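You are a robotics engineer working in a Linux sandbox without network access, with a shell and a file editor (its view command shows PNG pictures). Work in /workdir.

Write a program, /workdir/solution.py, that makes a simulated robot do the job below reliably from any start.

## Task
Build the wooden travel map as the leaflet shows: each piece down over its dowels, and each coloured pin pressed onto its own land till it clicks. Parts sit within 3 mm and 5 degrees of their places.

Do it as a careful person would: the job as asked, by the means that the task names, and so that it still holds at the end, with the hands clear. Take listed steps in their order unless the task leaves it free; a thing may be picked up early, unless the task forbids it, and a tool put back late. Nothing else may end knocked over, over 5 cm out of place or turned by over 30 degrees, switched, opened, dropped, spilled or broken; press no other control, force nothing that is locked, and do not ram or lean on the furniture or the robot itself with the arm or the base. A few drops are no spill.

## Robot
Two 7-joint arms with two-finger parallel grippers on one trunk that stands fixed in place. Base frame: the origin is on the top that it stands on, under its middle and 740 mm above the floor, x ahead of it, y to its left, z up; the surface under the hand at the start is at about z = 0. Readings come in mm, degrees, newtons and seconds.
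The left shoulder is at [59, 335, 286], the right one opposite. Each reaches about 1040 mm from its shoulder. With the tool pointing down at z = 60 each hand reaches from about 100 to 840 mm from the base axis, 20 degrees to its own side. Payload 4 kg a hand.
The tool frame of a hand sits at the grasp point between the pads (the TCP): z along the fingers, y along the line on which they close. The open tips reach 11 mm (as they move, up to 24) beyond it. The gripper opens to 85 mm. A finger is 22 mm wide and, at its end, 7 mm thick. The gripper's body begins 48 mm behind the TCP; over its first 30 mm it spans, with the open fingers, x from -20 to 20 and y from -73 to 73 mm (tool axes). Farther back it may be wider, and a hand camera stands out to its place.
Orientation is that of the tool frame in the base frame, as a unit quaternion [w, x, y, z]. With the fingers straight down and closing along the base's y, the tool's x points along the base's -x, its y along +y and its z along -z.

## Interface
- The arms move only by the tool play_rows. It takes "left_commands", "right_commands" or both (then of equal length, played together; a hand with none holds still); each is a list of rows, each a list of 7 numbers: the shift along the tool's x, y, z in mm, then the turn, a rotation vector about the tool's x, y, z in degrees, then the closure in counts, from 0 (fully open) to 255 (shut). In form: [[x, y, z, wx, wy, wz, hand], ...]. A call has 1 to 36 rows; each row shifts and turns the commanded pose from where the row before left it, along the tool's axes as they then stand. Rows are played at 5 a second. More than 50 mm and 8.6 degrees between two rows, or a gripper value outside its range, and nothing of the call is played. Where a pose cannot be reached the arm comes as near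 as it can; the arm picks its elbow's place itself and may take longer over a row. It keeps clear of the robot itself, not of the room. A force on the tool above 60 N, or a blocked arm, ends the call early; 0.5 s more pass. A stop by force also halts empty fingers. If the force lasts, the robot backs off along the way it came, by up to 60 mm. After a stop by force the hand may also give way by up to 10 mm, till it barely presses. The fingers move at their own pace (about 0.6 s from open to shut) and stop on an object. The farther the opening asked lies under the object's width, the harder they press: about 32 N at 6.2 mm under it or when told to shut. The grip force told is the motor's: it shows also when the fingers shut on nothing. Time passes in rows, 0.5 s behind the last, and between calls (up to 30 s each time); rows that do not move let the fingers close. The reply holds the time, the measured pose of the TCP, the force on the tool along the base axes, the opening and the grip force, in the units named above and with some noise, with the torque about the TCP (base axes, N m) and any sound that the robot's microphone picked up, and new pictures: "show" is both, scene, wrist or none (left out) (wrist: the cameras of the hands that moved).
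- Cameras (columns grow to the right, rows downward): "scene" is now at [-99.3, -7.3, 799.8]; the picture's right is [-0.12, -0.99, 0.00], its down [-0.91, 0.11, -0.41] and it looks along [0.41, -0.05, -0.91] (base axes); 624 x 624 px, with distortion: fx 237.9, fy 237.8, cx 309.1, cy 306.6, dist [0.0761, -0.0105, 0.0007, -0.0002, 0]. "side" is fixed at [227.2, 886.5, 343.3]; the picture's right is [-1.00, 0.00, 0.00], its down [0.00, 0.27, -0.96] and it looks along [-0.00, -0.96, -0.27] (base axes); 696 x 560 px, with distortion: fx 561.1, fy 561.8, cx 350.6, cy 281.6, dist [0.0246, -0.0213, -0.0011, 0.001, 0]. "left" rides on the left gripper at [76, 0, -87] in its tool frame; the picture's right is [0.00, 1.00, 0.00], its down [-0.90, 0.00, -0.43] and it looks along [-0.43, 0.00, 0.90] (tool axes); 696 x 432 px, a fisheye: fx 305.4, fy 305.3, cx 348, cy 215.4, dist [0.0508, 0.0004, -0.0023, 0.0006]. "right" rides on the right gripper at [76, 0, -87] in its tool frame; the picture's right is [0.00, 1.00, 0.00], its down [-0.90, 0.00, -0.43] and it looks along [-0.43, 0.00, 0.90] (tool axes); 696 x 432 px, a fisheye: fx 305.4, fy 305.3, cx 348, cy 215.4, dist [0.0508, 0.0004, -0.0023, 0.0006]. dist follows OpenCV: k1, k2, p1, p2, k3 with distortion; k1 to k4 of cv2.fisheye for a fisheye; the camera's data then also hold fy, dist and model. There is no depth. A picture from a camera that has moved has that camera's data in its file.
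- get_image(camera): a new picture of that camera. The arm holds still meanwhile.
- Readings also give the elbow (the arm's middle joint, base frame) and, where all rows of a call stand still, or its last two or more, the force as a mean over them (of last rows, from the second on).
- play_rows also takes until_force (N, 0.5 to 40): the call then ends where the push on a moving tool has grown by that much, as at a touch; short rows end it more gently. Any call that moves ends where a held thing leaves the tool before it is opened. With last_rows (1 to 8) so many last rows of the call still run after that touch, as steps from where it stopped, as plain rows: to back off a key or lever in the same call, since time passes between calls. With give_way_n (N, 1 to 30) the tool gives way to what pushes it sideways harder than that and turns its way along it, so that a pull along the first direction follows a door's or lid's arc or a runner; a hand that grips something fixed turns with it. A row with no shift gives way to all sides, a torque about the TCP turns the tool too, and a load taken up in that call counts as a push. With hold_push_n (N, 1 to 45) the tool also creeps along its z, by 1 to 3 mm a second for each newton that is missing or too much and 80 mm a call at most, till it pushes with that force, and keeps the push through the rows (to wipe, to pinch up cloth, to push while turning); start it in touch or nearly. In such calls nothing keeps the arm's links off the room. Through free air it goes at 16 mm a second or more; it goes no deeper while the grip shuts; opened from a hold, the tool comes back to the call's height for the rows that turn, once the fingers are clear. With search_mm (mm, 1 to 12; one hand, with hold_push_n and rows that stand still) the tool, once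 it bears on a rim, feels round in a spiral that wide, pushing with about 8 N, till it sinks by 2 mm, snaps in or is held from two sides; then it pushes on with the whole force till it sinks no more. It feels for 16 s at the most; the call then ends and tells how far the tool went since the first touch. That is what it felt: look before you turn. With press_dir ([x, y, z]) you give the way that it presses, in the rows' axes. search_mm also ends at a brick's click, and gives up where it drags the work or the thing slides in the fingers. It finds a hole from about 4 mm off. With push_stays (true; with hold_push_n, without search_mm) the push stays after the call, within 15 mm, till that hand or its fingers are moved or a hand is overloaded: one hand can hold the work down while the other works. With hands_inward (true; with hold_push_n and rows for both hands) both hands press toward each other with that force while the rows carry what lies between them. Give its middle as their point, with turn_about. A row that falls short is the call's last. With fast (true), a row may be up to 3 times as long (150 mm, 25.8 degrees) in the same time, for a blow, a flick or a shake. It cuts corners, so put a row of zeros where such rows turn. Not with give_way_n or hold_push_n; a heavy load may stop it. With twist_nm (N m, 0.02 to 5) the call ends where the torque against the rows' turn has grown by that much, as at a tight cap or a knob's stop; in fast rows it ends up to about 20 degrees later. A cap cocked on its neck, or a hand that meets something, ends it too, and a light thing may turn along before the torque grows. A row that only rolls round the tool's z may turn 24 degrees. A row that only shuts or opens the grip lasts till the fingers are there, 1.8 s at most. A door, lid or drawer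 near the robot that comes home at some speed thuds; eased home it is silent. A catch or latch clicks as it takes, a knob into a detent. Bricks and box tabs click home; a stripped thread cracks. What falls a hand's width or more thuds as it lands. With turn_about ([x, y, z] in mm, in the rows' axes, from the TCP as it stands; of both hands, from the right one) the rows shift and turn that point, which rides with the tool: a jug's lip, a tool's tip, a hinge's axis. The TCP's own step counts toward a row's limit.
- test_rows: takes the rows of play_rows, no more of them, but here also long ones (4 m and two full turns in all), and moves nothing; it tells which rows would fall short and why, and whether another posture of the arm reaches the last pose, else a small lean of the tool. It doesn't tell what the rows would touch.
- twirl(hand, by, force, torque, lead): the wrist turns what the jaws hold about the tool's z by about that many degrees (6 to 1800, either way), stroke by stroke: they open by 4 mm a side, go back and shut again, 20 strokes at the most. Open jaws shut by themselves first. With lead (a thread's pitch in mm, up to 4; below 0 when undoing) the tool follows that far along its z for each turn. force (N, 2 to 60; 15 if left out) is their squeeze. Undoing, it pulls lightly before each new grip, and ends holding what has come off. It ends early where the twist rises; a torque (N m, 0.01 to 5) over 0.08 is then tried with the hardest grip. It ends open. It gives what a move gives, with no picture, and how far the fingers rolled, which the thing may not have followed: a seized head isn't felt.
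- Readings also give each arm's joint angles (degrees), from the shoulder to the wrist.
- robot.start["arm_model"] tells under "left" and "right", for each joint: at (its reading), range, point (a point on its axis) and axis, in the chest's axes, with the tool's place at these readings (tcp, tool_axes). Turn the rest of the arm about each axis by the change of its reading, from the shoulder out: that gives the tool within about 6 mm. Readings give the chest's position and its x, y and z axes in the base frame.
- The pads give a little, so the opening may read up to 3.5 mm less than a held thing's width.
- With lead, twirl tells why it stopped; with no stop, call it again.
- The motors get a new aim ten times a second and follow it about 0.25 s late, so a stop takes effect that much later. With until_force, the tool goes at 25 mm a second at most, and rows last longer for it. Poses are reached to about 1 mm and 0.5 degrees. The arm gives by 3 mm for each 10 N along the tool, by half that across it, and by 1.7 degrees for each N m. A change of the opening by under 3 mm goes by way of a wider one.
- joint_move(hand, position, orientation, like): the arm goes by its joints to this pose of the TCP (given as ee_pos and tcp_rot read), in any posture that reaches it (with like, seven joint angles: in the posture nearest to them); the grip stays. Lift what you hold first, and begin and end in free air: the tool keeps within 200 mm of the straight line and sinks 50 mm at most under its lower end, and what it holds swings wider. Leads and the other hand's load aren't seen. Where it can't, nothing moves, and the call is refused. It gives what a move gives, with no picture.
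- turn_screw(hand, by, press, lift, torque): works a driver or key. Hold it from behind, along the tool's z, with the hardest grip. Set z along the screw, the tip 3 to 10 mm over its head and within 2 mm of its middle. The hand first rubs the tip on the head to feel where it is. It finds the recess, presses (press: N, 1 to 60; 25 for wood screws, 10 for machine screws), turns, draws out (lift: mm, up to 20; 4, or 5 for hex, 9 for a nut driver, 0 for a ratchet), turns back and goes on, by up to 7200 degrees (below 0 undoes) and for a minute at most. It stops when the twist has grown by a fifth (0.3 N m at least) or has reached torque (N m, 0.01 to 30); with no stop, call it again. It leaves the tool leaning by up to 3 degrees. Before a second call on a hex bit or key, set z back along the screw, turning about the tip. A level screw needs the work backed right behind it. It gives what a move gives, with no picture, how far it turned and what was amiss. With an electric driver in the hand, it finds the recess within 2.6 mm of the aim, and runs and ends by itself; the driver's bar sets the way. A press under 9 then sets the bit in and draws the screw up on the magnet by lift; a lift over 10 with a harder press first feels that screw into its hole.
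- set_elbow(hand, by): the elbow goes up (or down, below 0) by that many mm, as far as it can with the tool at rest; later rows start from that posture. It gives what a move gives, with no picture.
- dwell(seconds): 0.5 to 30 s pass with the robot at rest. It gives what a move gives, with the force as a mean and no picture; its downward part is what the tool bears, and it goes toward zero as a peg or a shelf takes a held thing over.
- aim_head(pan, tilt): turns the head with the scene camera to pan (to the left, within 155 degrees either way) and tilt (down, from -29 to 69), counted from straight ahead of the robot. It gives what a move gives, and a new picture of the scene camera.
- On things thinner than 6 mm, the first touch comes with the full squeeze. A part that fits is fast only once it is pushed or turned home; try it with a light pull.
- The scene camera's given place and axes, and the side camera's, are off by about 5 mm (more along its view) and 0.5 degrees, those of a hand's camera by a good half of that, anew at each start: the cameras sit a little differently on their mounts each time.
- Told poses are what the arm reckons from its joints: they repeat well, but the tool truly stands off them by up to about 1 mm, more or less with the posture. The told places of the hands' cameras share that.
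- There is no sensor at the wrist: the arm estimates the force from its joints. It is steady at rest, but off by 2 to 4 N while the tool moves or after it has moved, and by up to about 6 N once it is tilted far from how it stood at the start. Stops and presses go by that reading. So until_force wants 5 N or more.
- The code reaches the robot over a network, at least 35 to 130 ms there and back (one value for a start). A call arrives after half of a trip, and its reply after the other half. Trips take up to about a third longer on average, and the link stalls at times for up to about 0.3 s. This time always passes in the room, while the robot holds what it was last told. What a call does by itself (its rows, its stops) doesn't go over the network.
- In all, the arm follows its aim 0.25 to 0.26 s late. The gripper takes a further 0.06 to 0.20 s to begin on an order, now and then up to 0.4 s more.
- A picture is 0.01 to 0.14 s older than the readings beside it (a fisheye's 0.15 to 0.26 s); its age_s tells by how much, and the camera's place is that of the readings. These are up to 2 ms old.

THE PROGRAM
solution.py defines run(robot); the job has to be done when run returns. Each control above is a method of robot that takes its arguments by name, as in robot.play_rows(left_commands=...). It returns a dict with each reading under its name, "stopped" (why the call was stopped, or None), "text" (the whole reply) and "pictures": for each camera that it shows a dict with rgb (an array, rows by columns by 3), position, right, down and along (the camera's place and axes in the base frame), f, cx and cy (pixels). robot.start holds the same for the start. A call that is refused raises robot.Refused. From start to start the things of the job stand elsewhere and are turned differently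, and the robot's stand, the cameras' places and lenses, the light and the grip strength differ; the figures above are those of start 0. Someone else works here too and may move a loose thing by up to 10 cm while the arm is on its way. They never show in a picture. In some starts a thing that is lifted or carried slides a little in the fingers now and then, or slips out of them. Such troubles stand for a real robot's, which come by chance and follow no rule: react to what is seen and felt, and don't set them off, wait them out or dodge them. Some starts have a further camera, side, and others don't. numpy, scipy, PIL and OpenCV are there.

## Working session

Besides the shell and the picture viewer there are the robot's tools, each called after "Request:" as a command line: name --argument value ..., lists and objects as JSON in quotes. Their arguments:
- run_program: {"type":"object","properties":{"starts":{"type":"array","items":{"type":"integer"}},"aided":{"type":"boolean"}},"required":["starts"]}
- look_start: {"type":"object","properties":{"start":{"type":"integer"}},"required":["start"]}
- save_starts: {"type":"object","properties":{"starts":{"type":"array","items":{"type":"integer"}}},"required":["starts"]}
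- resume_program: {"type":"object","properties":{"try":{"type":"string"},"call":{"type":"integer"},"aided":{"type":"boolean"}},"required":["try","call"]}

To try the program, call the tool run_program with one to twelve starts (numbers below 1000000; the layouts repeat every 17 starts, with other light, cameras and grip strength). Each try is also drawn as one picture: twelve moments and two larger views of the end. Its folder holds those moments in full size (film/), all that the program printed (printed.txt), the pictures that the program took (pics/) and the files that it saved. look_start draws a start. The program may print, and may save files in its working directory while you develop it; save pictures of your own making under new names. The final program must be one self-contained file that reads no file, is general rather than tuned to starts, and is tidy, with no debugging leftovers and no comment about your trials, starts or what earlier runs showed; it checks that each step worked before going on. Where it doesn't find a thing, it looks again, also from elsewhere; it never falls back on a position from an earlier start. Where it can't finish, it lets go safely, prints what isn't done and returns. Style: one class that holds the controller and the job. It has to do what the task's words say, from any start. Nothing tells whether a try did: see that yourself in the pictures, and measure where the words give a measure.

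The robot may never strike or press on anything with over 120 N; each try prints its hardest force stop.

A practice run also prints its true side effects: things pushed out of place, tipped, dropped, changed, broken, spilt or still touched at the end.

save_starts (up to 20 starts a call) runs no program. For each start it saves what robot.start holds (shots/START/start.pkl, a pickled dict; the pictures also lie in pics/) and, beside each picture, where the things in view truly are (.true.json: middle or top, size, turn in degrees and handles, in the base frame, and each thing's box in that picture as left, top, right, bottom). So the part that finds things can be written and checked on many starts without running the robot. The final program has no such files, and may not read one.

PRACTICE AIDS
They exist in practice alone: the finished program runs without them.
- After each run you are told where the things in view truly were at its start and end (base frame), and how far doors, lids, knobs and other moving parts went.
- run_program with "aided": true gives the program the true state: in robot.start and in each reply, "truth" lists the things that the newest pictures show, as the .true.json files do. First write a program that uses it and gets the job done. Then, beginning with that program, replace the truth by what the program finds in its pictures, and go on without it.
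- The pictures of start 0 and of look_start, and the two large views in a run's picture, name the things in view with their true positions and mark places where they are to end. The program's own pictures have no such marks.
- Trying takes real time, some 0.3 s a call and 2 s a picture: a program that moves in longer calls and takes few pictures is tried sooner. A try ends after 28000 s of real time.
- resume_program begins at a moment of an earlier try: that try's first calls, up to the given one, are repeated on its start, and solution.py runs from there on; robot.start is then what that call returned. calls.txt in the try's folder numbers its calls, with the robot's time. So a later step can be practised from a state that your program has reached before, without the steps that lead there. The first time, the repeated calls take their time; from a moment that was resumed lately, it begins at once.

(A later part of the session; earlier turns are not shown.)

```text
yellow MISSING [('  try', 'yellow', False, np.float32(0.5454439), array([0.1 , 0.03, 0.08, 0.  ]), array([226.38, 236.08,  22.37]), np.float64(0.9999999999821944)), ('  try', 'yellow', False, np.float32(0.47877464), array([0.45, 0.23, 0.  , 0.38]), array([ 131.49, -200.58,    4.53]), np.float64(0.9999999993812168)), ('  try', 'yellow', False, np.float32(0.47365743), array([0.07, 0.  , 0.28, 0.01]), array([489.71, 386.07,  11.23]), np.float64(0.9999999998413339)), ('  try', 'yellow', True, np.float32(0.62675637), array([0.11, 0.05, 0.12, 0.05]), array([215.26, 229.94,   0.89]), np.float64(0.5713789707587871)), ('  try', 'yellow', True, np.float32(0.6182282), array([0.07, 0.03, 0.12, 0.05]), array([216.58, 233.12,  -1.69]), np.float64(0.6707563648471058)), ('  try', 'yellow', True, np.float32(0.5804303), array([0.37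, 0.46, 0.02, 0.34]), array([ 117.5 , -218.16,    2.08]), np.float64(0.30273709901212736)), ('locate', 'yellow', 0.6, False)]
green MISSING [('  try', 'green', False, np.float32(0.9921361), array([0.11, 0.1 , 0.08, 0.06]), array([211.67, 313.59,   0.96]), np.float64(0.9999999999192414)), ('  try', 'green', True, np.float32(0.9527918), array([0.08, 0.17, 0.08, 0.11]), array([192.82, 311.3 ,   7.63]), np.float64(0.574595378568323)), ('  try', 'green', True, np.float32(0.94753706), array([0.05, 0.16, 0.05, 0.16]), array([191.91, 315.36,   5.27]), np.float64(0.5923581648356567)), ('locate', 'green', 0.6, False)]
blue MISSING [('  try', 'blue', False, np.float32(0.99469256), array([0.1 , 0.12, 0.09, 0.02]), array([ 282.19, -244.16,    1.85]), np.float64(0.9999999998769337)), ('  try', 'blue', False, np.float32(0.12309307), array([0.02, 0.06, 0.02, 0.11]), array([608.28,  67.4 ,  47.67]), np.float64(0.999999999994969)), ('  try', 'blue', True, np.float32(0.89790463), array([0.15, 0.07, 0.07, 0.08]), array([ 289.95, -255.17,    8.15]), np.float64(0.7049130454822569)), ('  try', 'blue', True, np.float32(0.88878036), array([0.14, 0.  , 0.08, 0.11]), array([ 285.91, -259.21,   10.56]), np.float64(0.5052472155566261)), ('  try', 'blue', True, np.float32(0.25671223), array([0.02, 0.09, 0.03, 0.  ]), array([626.58,  71.  ,  58.78]), np.float64(0.43733061260881756)), ('locate', 'blue', 0.6, False)]
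orange MISSING [('  try', 'orange', False, np.float32(0.80974233), array([0.16, 0.15, 0.14, 0.14]), array([251.96, 115.63,  -2.63]), np.float64(0.9999999999983312)), ('  try', 'orange', False, np.float32(0.57381403), array([0.11, 0.05, 0.07, 0.15]), array([ 262.84, -412.25,  -10.89]), np.float64(0.9999999999397656)), ('  try', 'orange', False, np.float32(0.4046604), array([0.06, 0.02, 0.05, 0.07]), array([611.95,  36.07,  59.74]), np.float64(0.9999999998758139)), ('  try', 'orange', True, np.float32(0.84217775), array([0.37, 0.35, 0.21, 0.28]), array([240.36, 119.43,   0.62]), np.float64(0.7909618791594497)), ('  try', 'orange', True, np.float32(0.81640613), array([0.31, 0.36, 0.21, 0.24]), array([240.19, 122.39,   1.83]), np.float64(0.7362786363991441)), ('  try', 'orange', True, np.float32(0.6201954), array([0.29, 0.1 , 0.09, 0.24]), array([ 252.99, -415.69,    4.94]), np.float64(0.2632186015167513)), ('locate', 'orange', 0.6, False)]
purple MISSING [('  try', 'purple', False, np.float32(0.8752552), array([0.13, 0.13, 0.39]), array([ 456.41, -384.09,    6.32]), np.float64(0.9999999995650752)), ('  try', 'purple', True, np.float32(0.66536534), array([0.02, 0.07, 0.27]), array([ 446.27, -370.18,   17.78]), np.float64(0.020421173687352343)), ('  try', 'purple', True, np.float32(0.6575915), array([0.02, 0.09, 0.32]), array([ 451.58, -371.84,   14.63]), np.float64(0.4600499962037604)), ('locate', 'purple', 0.6, False)]
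11.8621666431427
/workdir/runs/007_start23 27 {'left': array([-0.15, -0.1 ]), 'right': array([-0.14, -0.11])}
North America MISSING [('  try', 'North America', False, np.float32(0.9296882), array([0.1 , 0.05, 0.42, 0.36]), array([  41.76, -155.27,   -8.02]), np.float64(0.9999999699878576)), ('  try', 'North America', False, np.float32(0.2649137), array([0.19, 0.1 , 0.24, 0.13]), array([586.82,  38.95,  23.94]), np.float64(0.9999999858689761)), ('  try', 'North America', False, np.float32(0.25414023), array([0.16, 0.13, 0.09, 0.13]), array([596.74, 245.  ,  23.51]), np.float64(0.999999996229086)), ('  try', 'North America', True, np.float32(0.8409636), array([0.04, 0.03, 0.3 , 0.42]), array([  45.04, -158.3 ,    3.1 ]), np.float64(0.9662225558983898)), ('  try', 'North America', True, np.float32(0.83474267), array([0.04, 0.04, 0.28, 0.42]), array([  44.7 , -158.31,    3.27]), np.float64(0.9635333805650436)), ('  try', 'North America', True, np.float32(0.28650594), array([0.13, 0.14, 0.09, 0.15]), array([593.28,  42.83,  20.9 ]), np.float64(0.9227100916362835)), ('locate', 'North America', 0.6, False)]
Greenland MISSING [('  try', 'Greenland', False, np.float32(0.95813996), array([0.11, 0.39, 0.13, 0.14]), array([ 480.6 , -393.59,   -8.87]), np.float64(0.999999999570675)), ('  try', 'Greenland', False, np.float32(0.44542578), array([0.09, 0.21, 0.26, 0.11]), array([ 231.77, -373.1 ,   -1.84]), np.float64(0.9999999986188116)), ('  try', 'Greenland', False, np.float32(0.3993504), array([0.19, 0.18, 0.1 , 0.32]), array([116.78, 229.65, -13.43]), np.float64(0.99999999734221)), ('  try', 'Greenland', True, np.float32(0.8750765), array([0.12, 0.18, 0.12, 0.1 ]), array([ 477.61, -390.56,   -7.82]), np.float64(0.8124865603730591)), ('  try', 'Greenland', True, np.float32(0.86368895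), array([0.12, 0.26, 0.09, 0.16]), array([ 469.64, -390.38,   -7.04]), np.float64(0.9160037205232981)), ('  try', 'Greenland', True, np.float32(0.53580695), array([0.26, 0.15, 0.29, 0.03]), array([ 239.12, -369.21,    0.9 ]), np.float64(0.9912735159705796)), ('locate', 'Greenland', 0.6, False)]
< truncated lines 21-66 >
... -93.85,  -1.76]), np.float64(0.9999999999997948)), ('  try', 'orange', False, np.float32(0.56462926), array([0.39, 0.19, 0.07, 0.  ]), array([ 495.79, -319.13,  -14.77]), np.float64(0.9999999999950837)), ('  try', 'orange', False, np.float32(0.41325426), array([0.08, 0.06, 0.07, 0.05]), array([637.14,  87.  ,  38.29]), np.float64(0.9999999998621975)), ('  try', 'orange', True, np.float32(0.8129695), array([0.26, 0.14, 0.19, 0.26]), array([ 147.93, -103.61,    1.18]), np.float64(0.859774336724094)), ('  try', 'orange', True, np.float32(0.79422593), array([0.31, 0.16, 0.17, 0.33]), array([ 147.09, -103.09,    1.16]), np.float64(0.8606021672449292)), ('  try', 'orange', True, np.float32(0.62554765), array([0.43, 0.13, 0.06, 0.51]), array([ 515.6 , -325.01,    6.98]), np.float64(-0.05813256625180016)), ('locate', 'orange', 0.6, False)]
purple MISSING [('  try', 'purple', False, np.float32(0.93045306), array([0.  , 0.08, 0.07, 0.08]), array([ 241.99, -190.77,    9.21]), np.float64(0.9999999999549485)), ('  try', 'purple', True, np.float32(0.89497143), array([0.24, 0.24, 0.04, 0.34]), array([ 233.18, -195.96,   -0.5 ]), np.float64(0.8231292537620923)), ('  try', 'purple', True, np.float32(0.8848835), array([0.16, 0.12, 0.23, 0.33]), array([ 227.48, -205.97,   -2.2 ]), np.float64(0.6043192164852146)), ('locate', 'purple', 0.6, False)]
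12.03238844871521
/workdir/runs/007_start28 23 {'left': array([-0.15, -0.1 ]), 'right': array([-0.13, -0.1 ])}
North America MISSING [('  try', 'North America', False, np.float32(0.9741904), array([0.08, 0.12, 0.05, 0.1 ]), array([ 127.28, -168.26,   -4.26]), np.float64(0.9999999970342995)), ('  try', 'North America', False, np.float32(0.26427624), array([0.18, 0.16, 0.16, 0.15]), array([635.68, 181.7 ,  31.18]), np.float64(0.9999999920471947)), ('  try', 'North America', False, np.float32(0.2331551), array([0.08, 0.08, 0.07, 0.17]), array([ 392.61, -171.62,   -4.43]), np.float64(0.9999999999307997)), ('  try', 'North America', True, np.float32(0.8634355), array([0.07, 0.26, 0.04, 0.04]), array([ 124.73, -175.34,  -10.66]), np.float64(0.9969296172558859)), ('  try', 'North America', True, np.float32(0.86066294), array([0.09, 0.19, 0.04, 0.06]), array([ 115.21, -169.68,  -10.86]), np.float64(0.9583932714798757)), ('  try', 'North America', True, np.float32(0.36900347), array([0.07, 0.29, 0.17, 0.07]), array([635.26, 179.98,  28.69]), np.float64(0.9706846100424377)), ('locate', 'North America', 0.6, False)]
Greenland MISSING [('  try', 'Greenland', False, np.float32(0.75386274), array([0.08, 0.12, 0.21, 0.17]), array([ 567.94, -304.07,    2.14]), np.float64(0.9999999998218506)), ('  try', 'Greenland', False, np.float32(0.4006874), array([0.05, 0.11, 0.12, 0.08]), array([127.77,  57.03,  -3.14]), np.float64(0.999999999932776)), ('  try', 'Greenland', False, np.float32(0.33061227), array([0.19, 0.26, 0.  , 0.12]), array([ 338.87, -395.08,   -0.13]), np.float64(0.9999999994845168)), ('  try', 'Greenland', True, np.float32(0.75502956), array([0.2, 0.2, 0. , 0. ]), array([ 556.95, -303.62,    6.03]), np.float64(0.9508332156660517)), ('  try', 'Greenland', True, np.float32(0.75498986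), array([0.19, 0.  , 0.  , 0.  ]), array([ 567.03, -303.87,   -9.06]), np.float64(0.8937157984574846)), ('  try', 'Greenland', True, np.float32(0.46421593), array([0.23, 0.24, 0.  , 0.18]), array([ 342.58, -394.55,   -3.93]), np.float64(0.9535612821968712)), ('locate', 'Greenland', 0.6, False)]
Europe MISSING [('  try', 'Europe', False, np.float32(0.97628784), array([0.02, 0.06, 0.14, 0.11]), array([140.11,  54.83,  -3.31]), np.float64(0.9999999998361151)), ('  try', 'Europe', False, np.float32(0.3886444), array([0.17, 0.19, 0.15, 0.18]), array([ 125.28, -163.09,   -1.65]), np.float64(0.9999999986982677)), ('  try', 'Europe', False, np.float32(0.33392146), array([0.22, 0.12, 0.1 , 0.08]), array([ 387.78, -174.55,   -8.91]), np.float64(0.9999999998178914)), ('  try', 'Europe', True, np.float32(0.96329165), array([0.09, 0.08, 0.15, 0.13]), array([128.02,  51.26, -10.56]), np.float64(0.9893868452429383)), ('  try', 'Europe', True, np.float32(0.93363094), array([0.08, 0.07, 0.16, 0.18]), array([129.59,  50.45, -10.06]), np.float64(0.9670828277957393)), ('  try', 'Europe', True, np.float32(0.40987915), array([0.19, 0.26, 0.18, 0.2 ]), array([ 125.56, -162.57,   -0.85]), np.float64(0.9944311905357374)), ('locate', 'Europe', 0.6, False)]
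Asia MISSING [('  try', 'Asia', False, np.float32(0.93485177), array([0.01, 0.33, 0.02, 0.04]), array([516.54, 428.72,   0.26]), np.float64(0.9999999859070045)), ('  try', 'Asia', False, np.float32(0.20732678), array([0.13, 0.12, 0.04, 0.11]), array([640.07, 184.38,  32.23]), np.float64(0.9999999970645462)), ('  try', 'Asia', False, np.float32(0.18102819), array([0.08, 0.08, 0.06, 0.13]), array([634.91, -22.18,  21.68]), np.float64(0.9999999991771487)), ('  try', 'Asia', True, np.float32(0.73859334), array([0.03, 0.17, 0.02, 0.06]), array([520.34, 428.13,  -4.65]), np.float64(0.9340118738892044)), ('  try', 'Asia', True, np.float32(0.7315626), array([0.03, 0.3 , 0.01, 0.02]), array([517.22, 433.92,   3.65]), np.float64(0.9820707897291022)), ('  try', 'Asia', True, np.float32(0.28191122), array([0.18, 0.12, 0.17, 0.15]), array([638.5 , 181.33,  31.66]), np.float64(0.9817720839697025)), ('locate', 'Asia', 0.6, False)]
Africa MISSING [('  try', 'Africa', False, np.float32(0.8843771), array([0.03, 0.15, 0.25, 0.32]), array([273.12, 547.03,  -7.13]), np.float64(0.9999999995586705)), ('  try', 'Africa', False, np.float32(0.32128727), array([0.03, 0.09, 0.05, 0.03]), array([ 123.47, -179.86,   -1.29]), np.float64(0.9999999998588713)), ('  try', 'Africa', False, np.float32(0.30573952), array([0.15, 0.18, 0.17, 0.21]), array([643.87, -23.38,   8.32]), np.float64(0.9999999948834257)), ('  try', 'Africa', True, np.float32(0.6697371), array([0.01, 0.15, 0.19, 0.27]), array([263.94, 552.02,  -6.81]), np.float64(0.9254492027715067)), ('  try', 'Africa', True, np.float32(0.66268355), array([0.02, 0.26, 0.23, 0.15]), array([277.84, 555.47,  -5.55]), np.float64(0.8723844262697458)), ('  try', 'Africa', True, np.float32(0.4167929), array([0.18, 0.23, 0.2 , 0.25]), array([647.58, -29.21,  12.96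]), np.float64(0.9756859704451837)), ('locate', 'Africa', 0.6, False)]
South America MISSING [('  try', 'South America', False, np.float32(0.8689605), array([0.25, 0.4 , 0.14, 0.36]), array([ 390.12, -172.27,   -9.  ]), np.float64(0.9999999971819471)), ('  try', 'South America', False, np.float32(0.39020884), array([0.06, 0.04, 0.07, 0.09]), array([138.48,  54.02,  -0.39]), np.float64(0.9999999999984512)), ('  try', 'South America', False, np.float32(0.2838343), array([0.15, 0.13, 0.1 , 0.15]), array([639.34, 188.67,  31.94]), np.float64(0.9999999992919529)), ('  try', 'South America', True, np.float32(0.7188049), array([0.15, 0.37, 0.18, 0.21]), array([ 390.35, -179.59,   -5.26]), np.float64(0.9586833598692738)), ('  try', 'South America', True, np.float32(0.69802535), array([0.23, 0.4 , 0.17, 0.24]), array([ 390.38, -171.9 ,   -7.82]), np.float64(0.9989634401901062)), ('  try', 'South America', True, np.float32(0.459799), array([0.05, 0.06, 0.09, 0.1 ]), array([139.87,  50.51,  -0.37]), np.float64(0.9976375967675597)), ('locate', 'South America', 0.6, False)]
Australia MISSING [('  try', 'Australia', False, np.float32(0.72932935), array([0.18, 0.33, 0.  , 0.09]), array([ 343.31, -398.36,   -7.54]), np.float64(0.9999999995386869)), ('  try', 'Australia', False, np.float32(0.39800215), array([0.19, 0.08, 0.14, 0.43]), array([ 565.8 , -306.4 ,    7.01]), np.float64(0.9999999998278257)), ('  try', 'Australia', False, np.float32(0.3871829), array([0.05, 0.1 , 0.07, 0.2 ]), array([135.18,  48.9 ,  -0.27]), np.float64(0.9999999999805632)), ('  try', 'Australia', True, np.float32(0.7019726), array([0.19, 0.26, 0.14, 0.04]), array([ 339.65, -403.06,   -7.55]), np.float64(0.8845898931492193)), ('  try', 'Australia', True, np.float32(0.67429763), array([0.16, 0.33, 0.16, 0.1 ]),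 array([ 342.11, -399.11,   -8.41]), np.float64(0.8678720850701241)), ('  try', 'Australia', True, np.float32(0.5058726), array([0.17, 0.16, 0.15, 0.16]), array([125.92,  57.07,  -5.5 ]), np.float64(0.941134395812137)), ('locate', 'Australia', 0.6, False)]
compass rose MISSING [('  try', 'compass rose', False, np.float32(0.50982076), array([0.31, 0.29, 0.25, 0.16]), array([ 628.13, -223.  ,   -7.51]), np.float64(0.9999999985910965)), ('  try', 'compass rose', False, np.float32(0.282692), array([0.14, 0.16, 0.06, 0.09]), array([643.26, 187.85,  19.04]), np.float64(0.9999999993423453)), ('  try', 'compass rose', False, np.float32(0.2677619), array([0.15, 0.1 , 0.12, 0.22]), array([633.63, -26.48,  12.11]), np.float64(0.9999999999319071)), ('  try', 'compass rose', True, np.float32(0.606258), array([0.39, 0.21, 0.25, 0.18]), array([ 623.98, -225.68,    0.4 ]), np.float64(0.997976485723201)), ('  try', 'compass rose', True, np.float32(0.565265), array([0.42, 0.  , 0.  , 0.  ]), array([ 623.06, -226.85,    1.37]), np.float64(0.9988900440122042)), ('  try', 'compass rose', True, np.float32(0.3499443), array([0.03, 0.09, 0.06, 0.18]), array([637.73, 191.2 ,  26.55]), np.float64(0.8616669227054202)), ('locate', 'compass rose', 0.6, False)]
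white MISSING [('  try', 'white', False, np.float32(0.4597945), array([0.  , 0.25, 0.1 , 0.08]), array([205.99, 229.21,   8.25]), np.float64(0.9999999999116538)), ('  try', 'white', False, np.float32(0.1772283), array([0.19, 0.45, 0.21, 0.48]), array([  89.61, -262.28,    3.34]), np.float64(0.9999999990335924)), ('  try', 'white', False, np.float32(0.0), array([0.02, 0.17, 0.08, 0.05]), array([304.35, 125.78,  49.  ]), np.float64(0.9999999999732283)), ('  try', 'white', True, np.float32(0.62312), array([0.  , 0.19, 0.12, 0.05]), array([191.47, 236.43,  18.88]), np.float64(0.3963648176457258)), ('  try', 'white', True, np.float32(0.62013674), array([0.04, 0.21, 0.06, 0.03]), array([193.23, 237.51,  13.62]), np.float64(0.4600408711604782)), ('  try', 'white', True, np.float32(0.31196368), array([0.19, 0.24, 0.29, 0.37]), array([  82.34, -280.14,   26.67]), np.float64(-0.23600451959330732)), ('locate', 'white', 0.6, False)]
red MISSING [('  try', 'red', False, np.float32(0.8788464), array([0.11, 0.09, 0.09, 0.02]), array([310.55, 464.96,  -0.71]), np.float64(0.999999999576447)), ('  try', 'red', False, np.float32(0.07102235), array([0., 0., 0., 0.]), array([652.49, 202.58,  50.  ]), np.float64(1.0)), ('  try', 'red', True, np.float32(0.77410585), array([0.1 , 0.04, 0.03, 0.  ]), array([318.87, 457.5 ,   5.5 ]), np.float64(0.492590400883401)), ('  try', 'red', True, np.float32(0.7666584), array([0.02, 0.  , 0.03, 0.1 ]), array([288.39, 461.68,   8.86]), np.float64(0.4509234955771233)), ('  try', 'red', True, np.float32(0.15984379), array([0., 0., 0., 0.]), array([662.29, 212.38,  58.  ]), np.float64(0.5000000000000001)), ('locate', 'red', 0.6, False)]
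yellow MISSING [('  try', 'yellow', False, np.float32(0.98976606), array([0.14, 0.08, 0.1 , 0.04]), array([235.73,  82.55,  -1.21]), np.float64(0.9999999999513469)), ('  try', 'yellow', False, np.float32(0.5738582), array([0.07, 0.1 , 0.17, 0.08]), array([130.47,  62.41, -12.2 ]), np.float64(0.9999999993987192)), ('  try', 'yellow', False, np.float32(0.4707865), array([0.  , 0.01, 0.06, 0.19]), array([518.31, 446.74,   2.7 ]), np.float64(0.9999999999806731)), ('  try', 'yellow', True, np.float32(0.8948153), array([0.02, 0.19, 0.02, 0.25]), array([217.81,  77.46,   8.14]), np.float64(0.5275859960030586)), ('  try', 'yellow', True, np.float32(0.8932089), array([0.43, 0.14, 0.  , 0.22]), array([223.01,  80.32,  12.63]), np.float64(0.5426672679578738)), ('  try', 'yellow', True, np.float32(0.55217755), array([0.  , 0.09, 0.24, 0.14]), array([129.17,  57.84,   8.02]), np.float64(0.5376333197624028)), ('locate', 'yellow', 0.6, False)]
green MISSING [('  try', 'green', False, np.float32(0.97000146), array([0.  , 0.11, 0.02, 0.  ]), array([266.38, -29.77,  -0.25]), np.float64(0.9999999999986043)), ('  try', 'green', True, np.float32(0.88886845), array([0.16, 0.23, 0.17, 0.22]), array([270.96, -48.02,   5.95]), np.float64(0.4872692846269918)), ('  try', 'green', True, np.float32(0.88225305), array([0.11, 0.19, 0.08, 0.  ]), array([278.01, -41.8 ,   7.51]), np.float64(0.4805559899192929)), ('locate', 'green', 0.6, False)]
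blue MISSING [('  try', 'blue', False, np.float32(0.8623112), array([0.08, 0.03, 0.12, 0.05]), array([290.12,  70.95,   2.  ]), np.float64(0.9999999999992)), ('  try', 'blue', False, np.float32(0.12777606), array([0.  , 0.14, 0.13, 0.  ]), array([651.8 , 151.27,  60.34]), np.float64(0.999999999774419)), ('  try', 'blue', True, np.float32(0.8815977), array([0.19, 0.3 , 0.19, 0.07]), array([274.61,  64.02,   9.06]), np.float64(0.6128837270434389)), ('  try', 'blue', True, np.float32(0.85025203), array([0.18, 0.28, 0.18, 0.05]), array([274.37,  63.66,   8.76]), np.float64(0.6131950181409078)), ('  try', 'blue', True, np.float32(0.26972896), array([0.  , 0.08, 0.07, 0.  ]), array([667.6 , 146.45,  67.7 ]), np.float64(0.5619073433634216)), ('locate', 'blue', 0.6, False)]
orange MISSING [('  try', 'orange', False, np.float32(0.8489146), array([0.16, 0.07, 0.08, 0.08]), array([282.52, 391.84,  -0.32]), np.float64(0.9999999998445497)), ('  try', 'orange', False, np.float32(0.5182894), array([0.2 , 0.13, 0.15, 0.35]), array([ 387.92, -174.04,   -8.27]), np.float64(0.9999999999973457)), ('  try', 'orange', False, np.float32(0.41626924), array([0.  , 0.01, 0.08, 0.11]), array([668.78, 113.41,  41.09]), np.float64(0.9999999999306687)), ('  try', 'orange', True, np.float32(0.8623546), array([0.11, 0.07, 0.1 , 0.19]), array([263.98, 401.87,   0.77]), np.float64(0.5375326553047296)), ('  try', 'orange', True, np.float32(0.8500396), array([0.36, 0.05, 0.18, 0.04]), array([257.57, 395.49,   2.47]), np.float64(0.4661338452931648)), ('  try', 'orange', True, np.float32(0.6456871), array([0.02, 0.2 , 0.12, 0.23]), array([ 370.92, -184.81,    6.64]), np.float64(-0.248455420305556)), ('locate', 'orange', 0.6, False)]
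purple MISSING [('  try', 'purple', False, np.float32(0.94058305), array([0.12, 0.09, 0.08, 0.11]), array([ 449.69, -101.46,   -1.49]), np.float64(0.9999999999954352)), ('  try', 'purple', True, np.float32(0.9360691), array([0.12, 0.11, 0.15, 0.09]), array([ 446.64, -118.06,    5.39]), np.float64(0.5700389587198428)), ('  try', 'purple', True, np.float32(0.92702794), array([0.16, 0.1 , 0.19, 0.14]), array([ 451.05, -116.69,    7.87]), np.float64(0.4922803842272595)), ('locate', 'purple', 0.6, False)]
13.512814998626709
```

```bash
cd /workdir && ls && ls src dev runs && cat build.sh && wc -l src/* && cat src/a_head.py
```

```text
build.sh
dev
pics
runs
shots
solution.py
src
start0
tmp
dev:
board_ba.pkl
boardba.py
common.py
det.py
dowels.pkl
dowels.py
dowels2.py
he.py
pieces.pkl
pieces.py
pieces2.pkl
pieces2.py
pin.py
sw.py
table.py
util.py
vis.py

runs:
002_start0
003_start0
004_start0
005_start0
006_start12
007_start23
007_start26
007_start27
007_start28

src:
a_head.py
b_motion.py
c_parts.py
lands.txt
t_survey.py
#!/bin/bash
# usage: build.sh out parts...
cd /workdir; out=$1; shift
python3 - "$out" "$@" <<'P'
import sys
s=''.join(open('src/'+p+'.py').read() for p in sys.argv[2:]).replace('#LANDS\n',open('src/lands.txt').read())
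open(sys.argv[1],'w').write(s); compile(s,sys.argv[1],'exec')
P
  299 src/a_head.py
  272 src/b_motion.py
  123 src/c_parts.py
   33 src/lands.txt
   23 src/t_survey.py
  750 total
"""Builds the wooden travel map: eight pieces down over their dowels, then seven pins onto their lands.

Lengths are in mm, angles in degrees. A pose is a 4 x 4 matrix in the base frame.
"""
from types import SimpleNamespace

import cv2
import numpy as np
from scipy import ndimage
from scipy.optimize import least_squares
from scipy.spatial.transform import Rotation

# The kit. The board's frame lies in the middle of its face, x to the east and y to the north.
# Each land lists its knob, its two holes and then its outline, clockwise.
#LANDS
# The pins in the leaflet's order, each with its land.
PINS = {"white": "Greenland", "red": "North America", "yellow": "South America", "green": "Africa",
        "blue": "Europe", "orange": "Asia", "purple": "Australia"}
BOARD_HALF, BOARD_TOP, DOWEL = np.array([200.0, 120.0]), 15.0, 8.0
PRINT_SCALE, PRINT_SHIFT = np.array([0.9858, 0.9829]), np.array([0.17, 0.08])
PIECE_TOP, KNOB_TOP, STUD_TOP, HOLE_RADIUS, KNOB_RADIUS = 9.0, 21.0, 29.0, 3.1, 6.0
PIN_TOP, HEAD_HEIGHT, HEAD_RADIUS, FOOT_RADIUS = 28.0, 21.0, 9.5, 7.0
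# A pin's profile: radius, height, and the angle by which its surface faces up.
PIN_PROFILE = np.array([(6.7, 0, -90), (7, 0.3, 0), (7, 10, 0), (7.3, 13, -14), (8.1, 15.3, -21), (9, 17.5, -15),
                        (9.5, 21, 0), (9, 24, 23), (7.2, 26.4, 53), (4, 27.7, 78), (0, 28, 90)])
LEAFLET_WIDTH, LEAFLET_LENGTH, LEAFLET_LEAN = 425.0, 300.0, 30.0
# Colours as (log red/green, log blue/green) under white light; with each, the share of it that still counts.
HUES = {"red": (1.08, -0.06, 0.5), "yellow": (0.13, -1.19, 0.5), "green": (-0.75, -0.54, 0.5),
        "blue": (-0.47, 0.66, 0.5), "orange": (0.58, -0.82, 0.62), "purple": (0.61, 0.93, 0.5),
        "knob": (0.28, -1.1, 0.45)}
BOARD_HUE = np.array([-0.295, 0.12])
EDGE_BIAS = {False: 0.0, True: 0.0}

# The robot.
SIDE = {"left": 1, "right": -1}
SHOULDER, UPPER_ARM, FOREARM, WRIST, SWIVEL = np.array([59.0, 335.0, 286.0]), 421.0, 314.5, 309.5, 15.0
FINGERS_DOWN = np.diag([-1.0, 1.0, -1.0])
FINGER_TIP, MAX_ROWS = 23.6, 36
WORKSPACE = np.array([745.0, 745.0])
TABLE_X, TABLE_Y = np.arange(0, 741, 5), np.arange(-700, 701, 5)
TABLE = np.stack(np.meshgrid(TABLE_X, TABLE_Y, 0, indexing="ij"), -1).reshape(-1, 3)


def unit(v):
    return v / np.linalg.norm(v, axis=-1, keepdims=True)


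def frame(position=(0, 0, 0), yaw=0, pitch=0, roll=0):
    """The pose, or array of poses, with this position and these Euler angles."""
    position = np.asarray(position, float)
    angles = np.stack(np.broadcast_arrays(yaw, pitch, roll, position[..., 0])[:3], -1)
    pose = np.zeros(angles.shape[:-1] + (4, 4))
    matrices = Rotation.from_euler("ZYX", angles.reshape(-1, 3), degrees=True).as_matrix()
    pose[..., :3, :3] = matrices.reshape(angles.shape[:-1] + (3, 3))
    pose[..., :3, 3], pose[..., 3, 3] = position, 1
    return pose


def tool(point, yaw=0, pitch=0, roll=0, back=0):
    """A tool pose whose fingers point at a point from `back` before it. Pitch raises the camera."""
    pose = frame(point, yaw, pitch, roll)
    pose[..., :3, :3] = pose[..., :3, :3] @ FINGERS_DOWN
    pose[..., :3, 3] -= pose[..., :3, 2] * np.asarray(back)[..., None]
    return pose


def step_pose(step):
    """The pose that a shift and a rotation vector stand for."""
    pose = frame(step[:3])
    pose[:3, :3] = Rotation.from_rotvec(step[3:6], degrees=True).as_matrix()
    return pose


def step_between(a, b):
    """The shift and rotation vector from pose a to pose b, in a's axes."""
    change = np.linalg.inv(a) @ b
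    return np.r_[change[:3, 3], Rotation.from_matrix(change[:3, :3]).as_rotvec(degrees=True)]


def carried(pose, points):
    """Points of a frame, or of many frames, in the frame's parent."""
    return np.asarray(points) @ np.swapaxes(pose[..., :3, :3], -1, -2) + pose[..., None, :3, 3]


def at_height(points, z):
    return np.c_[points, np.full(len(points), z)]


def grid(*axes):
    return np.stack(np.meshgrid(*axes, indexing="ij"), -1).reshape(-1, len(axes))


def wrapped(angle):
    return (angle + 180) % 360 - 180


def angle_about(a, b, axis):
    return np.degrees(np.arctan2((np.cross(a, b) * axis).sum(-1), (a * b).sum(-1)))


def border(corners, spacing, trim=1.5):
    """Points along a clockwise polygon, short of its corners, and their outward normals."""
    points, normals = [], []
    for a, b in zip(corners, np.roll(corners, -1, 0)):
        length = np.linalg.norm(b - a)
        along = np.linspace(trim, length - trim, max(2, round(length / spacing)))
        points.append(a + along[:, None] * (b - a) / length)
        normals.append(np.tile([a[1] - b[1], b[0] - a[0]], (len(along), 1)) / length)
    return np.vstack(points), np.vstack(normals)


def piece_rim(name, spacing):
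    """Points and outward normals round the top face of a piece and its holes. Its frame lies under the knob."""
    knob, *others = np.array(LANDS[name])
    points, normals = border(np.array(others[2:]) - knob, spacing)
    ring = frame(yaw=np.arange(0, 360, 20 * spacing))[:, :2, 0]
    points = np.vstack([points, *(hole - knob + HOLE_RADIUS * ring for hole in others[:2])])
    return at_height(points, PIECE_TOP), at_height(np.vstack([normals, -ring, -ring]), 0)


def pin_surface():
    """Points and normals all over a pin. Its frame lies under its foot."""
    lengths = np.r_[0, np.cumsum(np.linalg.norm(np.diff(PIN_PROFILE, axis=0) / (1.2, 1.2, 6), axis=1))]
    rings = np.array([np.interp(np.arange(lengths[-1]), lengths, column) for column in PIN_PROFILE.T])
    radius, z, slope = np.repeat(rings, 60, axis=1)
    outward = np.tile(frame(yaw=np.arange(0, 360, 6))[:, :2, 0], (rings.shape[1], 1))
    slope = np.radians(slope)
    return np.c_[outward * radius[:, None], z], np.c_[outward * np.cos(slope)[:, None], np.sin(slope)]


def posture(hand, pose):
    """The joint angles for a tool pose, the wrist's distance from the shoulder, and the upper arm's rise."""
    mirror, up = np.array([1, -SIDE[hand], 1]), np.array([0, 0, 1.0])
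    x, z = pose[..., :3, 0] * mirror, pose[..., :3, 2] * mirror
    wrist = pose[..., :3, 3] * mirror - WRIST * z - SHOULDER * (1, -1, 1)
    reach = np.linalg.norm(wrist, axis=-1, keepdims=True)
    outward = unit(np.cross(wrist, up))
    foot = np.clip((reach ** 2 + UPPER_ARM ** 2 - FOREARM ** 2) / (2 * reach), 0, UPPER_ARM - 1)
    lean = np.cross(outward, wrist / reach) * np.cos(np.radians(SWIVEL)) + outward * np.sin(np.radians(SWIVEL))
    elbow = wrist / reach * foot + lean * np.sqrt(UPPER_ARM ** 2 - foot ** 2)
    upper, fore = unit(elbow), unit(wrist - elbow)
    hinges = unit(np.cross(up, upper)), unit(np.cross(upper, fore)), unit(np.cross(fore, z))
    joints = [np.degrees(np.arctan2(upper[..., 1], upper[..., 0])), angle_about(up, upper, hinges[0]),
              -angle_about(hinges[0], hinges[1], upper), angle_about(upper, fore, hinges[1]),
              -angle_about(hinges[1], hinges[2], fore), angle_about(fore, z, hinges[2]),
              -angle_about(np.cross(hinges[2], z), -x, z)]
    rise = np.degrees(np.arcsin(wrist[..., 2:] / reach) + np.arccos(foot / UPPER_ARM))
    return np.stack(joints, -1), reach[..., 0], rise[..., 0]


def strain(hand, pose):
    """A cost that is 0 for easy postures, 1 at the arm's limits and steep beyond them."""
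    joints, reach, rise = posture(hand, pose)
    bend, roll = joints[..., 5], joints[..., 6]
    margins = np.stack([(reach - 252) / 40, (726 - reach) / 40, (bend - 16) / 15, (112 - bend) / 15,
                        (152 - roll) / 40, (roll + 160) / 40, (140 - abs(joints[..., 4])) / 30, (84 - rise) / 8])
    return (np.clip(1 - margins, 0, 1) ** 2 + 20 * np.clip(-margins, 0, None)).sum(0)


def hand_shape(opening):
    """Balls (x, y, z, radius) in the tool frame that cover the hand."""
    w = opening / 2
    half = [(x, w + 3.5, z, 3.6) for x in (-8, 0, 8) for z in (FINGER_TIP - 3.2, 12)]
    half += [(x, w + 8, z, 8) for x in (-5, 5) for z in (7, -5)]
    half += [(0, w + 10, -20, 19), (0, w / 2 + 32, -42, 22), (0, w / 3 + 36, -66, 24), (62, 26, -150, 27)]
    middle = [(0, 0, -72, 30), (-28, 0, -100, 36), (5, 0, -112, 44), (56, 0, -108, 16), (85, 0, -99, 22)]
    middle += [(0, 0, z, 50) for z in (-160, -210, -260, -310)]
    return np.vstack([half, np.array(half) * (1, -1, 1, 1), middle])


def rod(a, b, radius):
    """An obstacle (pose, half sizes, rounding) round the line from a to b."""
    along = np.subtract(b, a)
    yaw, pitch = np.arctan2(along[1], along[0]), np.arctan2(np.hypot(*along[:2]), along[2])
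    return frame(np.add(a, b) / 2, *np.degrees([yaw, pitch])), (0, 0, np.linalg.norm(along) / 2), radius


def clearance(poses, balls, obstacles):
    """The smallest gap between the balls, carried by each pose, and the obstacles."""
    points = carried(poses, balls[:, :3])
    gap = (WORKSPACE - abs(points[..., :2])).min(-1)
    low, high = points.reshape(-1, 3).min(0), points.reshape(-1, 3).max(0)
    for pose, half, radius in obstacles:
        if np.linalg.norm(pose[:3, 3] - pose[:3, 3].clip(low, high)) > np.linalg.norm(half) + radius + 80:
            continue
        outside = abs((points - pose[:3, 3]) @ pose[:3, :3]) - half
        distance = np.linalg.norm(np.maximum(outside, 0), axis=-1) + np.minimum(outside.max(-1), 0)
        gap = np.minimum(gap, distance - radius)
    return (gap - balls[:, 3]).min(-1)


def project(view, points):
    """The pixels of points; those that the lens does not take in land far outside the picture."""
    x, y, z = np.moveaxis((points - view.pose[:3, 3]) @ view.pose[:3, :3], -1, 0)
    k, off = view.dist, np.hypot(x, y) + 1e-9
    angle = np.arctan2(off, z)
    if view.fisheye:
        gain = angle * np.polyval([k[3], k[2], k[1], k[0], 1], angle ** 2) / off
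    else:
        gain = np.polyval([k[4], k[1], k[0], 1], np.tan(angle) ** 2) * np.tan(angle) / off
    pixels = np.stack([x * gain, y * gain], -1) * view.focal + view.centre
    return np.where((angle < (1.35 if view.fisheye else 1.1))[..., None], pixels, -1e3)


def rays(view, pixels):
    """The directions in which a hand's camera sees these pixels."""
    flat = cv2.fisheye.undistortPoints(((pixels - view.centre) / view.focal)[None], np.eye(3), np.array(view.dist))[0]
    return unit(at_height(flat, 1)) @ view.pose[:3, :3].T


def sample(image, pixels):
    """The values of a one-channel image at these pixels, 0 outside it."""
    return ndimage.map_coordinates(image, [pixels[..., 1], pixels[..., 0]], order=1)


def blur(image, sigma):
    return cv2.GaussianBlur(image, (0, 0), sigma)


def match(view, image, plane, reach, points, weights, yaws, cell):
    """The pose in a plane, near its origin, at which weighted points gather the most of an image."""
    size = int(np.linalg.norm(points, axis=1).max() / cell) + 2
    free = int(reach / cell)
    ticks = np.arange(-size - free, size + free + 1) * cell
    flat = sample(image, project(view, carried(plane, at_height(grid(ticks, ticks), 0))))
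    flat = blur(flat.reshape(len(ticks), -1).astype(np.float32), 0.7)
    best = (-np.inf, plane)
    for yaw in yaws:
        template = np.zeros((2 * size + 1,) * 2, np.float32)
        np.add.at(template, tuple(np.rint(points @ frame(yaw=yaw)[:2, :2].T / cell + size).astype(int).T), weights)
        _, score, _, (j, i) = cv2.minMaxLoc(cv2.matchTemplate(flat, template, cv2.TM_CCORR))
        if score > best[0]:
            best = (score, plane @ frame(((i - free) * cell, (j - free) * cell, 0), yaw))
    return best


def behind_fingers(view, points):
    """Which points the hand's own fingers hide from its camera."""
    local = carried(np.linalg.inv(view.tool), np.vstack([points, view.pose[:3, 3]]))
    eye, rays = local[-1], local[:-1] - local[-1]
    hidden = np.zeros(len(points), bool)
    for face in (12, 0, -12):
        share = (face - eye[0]) / np.minimum(rays[:, 0], -1e-6)
        aside, z = abs(eye[1] + share * rays[:, 1]) - view.opening / 2, eye[2] + share * rays[:, 2]
        finger = (z < FINGER_TIP + 1.5) & (aside > -1.5) & (aside < 17)
        hidden |= (share < 1) & (finger | (z < -5) & (aside > -3) & (aside < 45) | (z < -45))
    return hidden


def in_sight(view, points):
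    pixels = project(view, points)
    inside = ((pixels > 5) & (pixels < np.array(view.rgb.shape[1::-1]) - 6)).all(-1)
    return inside & ~behind_fingers(view, points)


def find_edges(view, image, points, normals, reach, ridge=False):
    """Follows each point's normal to the steepest fall of an image (or its crest).

    Gives the pixels found, the normals in the picture and how strong each find is.
    """
    pixels = project(view, points)
    along = unit(project(view, points + 0.1 * np.cross(normals, unit(points - view.pose[:3, 3]))) - pixels + 1e-12)
    across = along[:, ::-1] * (1, -1)
    offsets = np.arange(-reach - 1, reach + 1.01, 0.25)
    lines = pixels[:, None] + across[:, None] * offsets[:, None]
    profile = sum(sample(image, lines + shift * along[:, None]) for shift in (-0.7, 0, 0.7)) / 3
    strength = ndimage.gaussian_filter1d(profile, 1.5 if ridge else 2.5, order=0 if ridge else 1, mode="nearest")
    strength = strength if ridge else -4 * strength
    top, each = strength[:, 3:-3].argmax(1) + 3, np.arange(len(points))
    before, peak, after = (strength[each, top + i] for i in (-1, 0, 1))
    offset = offsets[top] + 0.25 * np.clip((before - after) / (2 * (before - 2 * peak + after) - 1e-12), -1, 1)
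    return pixels + across * offset[:, None], across, peak * (peak >= np.maximum(before, after))


def fit(measure, views, pose, slack, reaches, expected=None):
    """Moves a pose till a model's edges lie on those in the views.

    measure(view, pose, reach) gives the model's points, their pixels, the normals in the picture, and which
    of them were found. slack is how far the pose may well lie from the expected one, along and about its
    axes. Gives the pose and, for each view, how many points agree and how many should.
    """
    expected = pose if expected is None else expected
    probes = [step_pose(step) for step in 0.01 * np.eye(6)]
    for reach in reaches:
        marks = [measure(view, pose, reach) for view in views]

        def misses(trial):
            return [((project(view, carried(trial, points)) - pixels) * across).sum(1)[found]
                    for view, (points, pixels, across, found) in zip(views, marks)]

        for _ in range(4):
            miss = np.concatenate(misses(pose))
            slope = np.stack([(np.concatenate(misses(pose @ probe)) - miss) / 0.01 for probe in probes], 1)
            weight = 1 / (1 + (miss / (0.3 * reach)) ** 2)
            hold = 1 / np.square(slack)
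            pull = slope.T @ (weight * miss) + hold * step_between(expected, pose)
            pose = pose @ step_pose(-np.linalg.solve(slope.T @ (weight[:, None] * slope) + np.diag(hold), pull))
    return pose, np.array([[(abs(miss) < 0.6 * reach).sum(), len(mark[0])] for miss, mark in zip(misses(pose), marks)])
```

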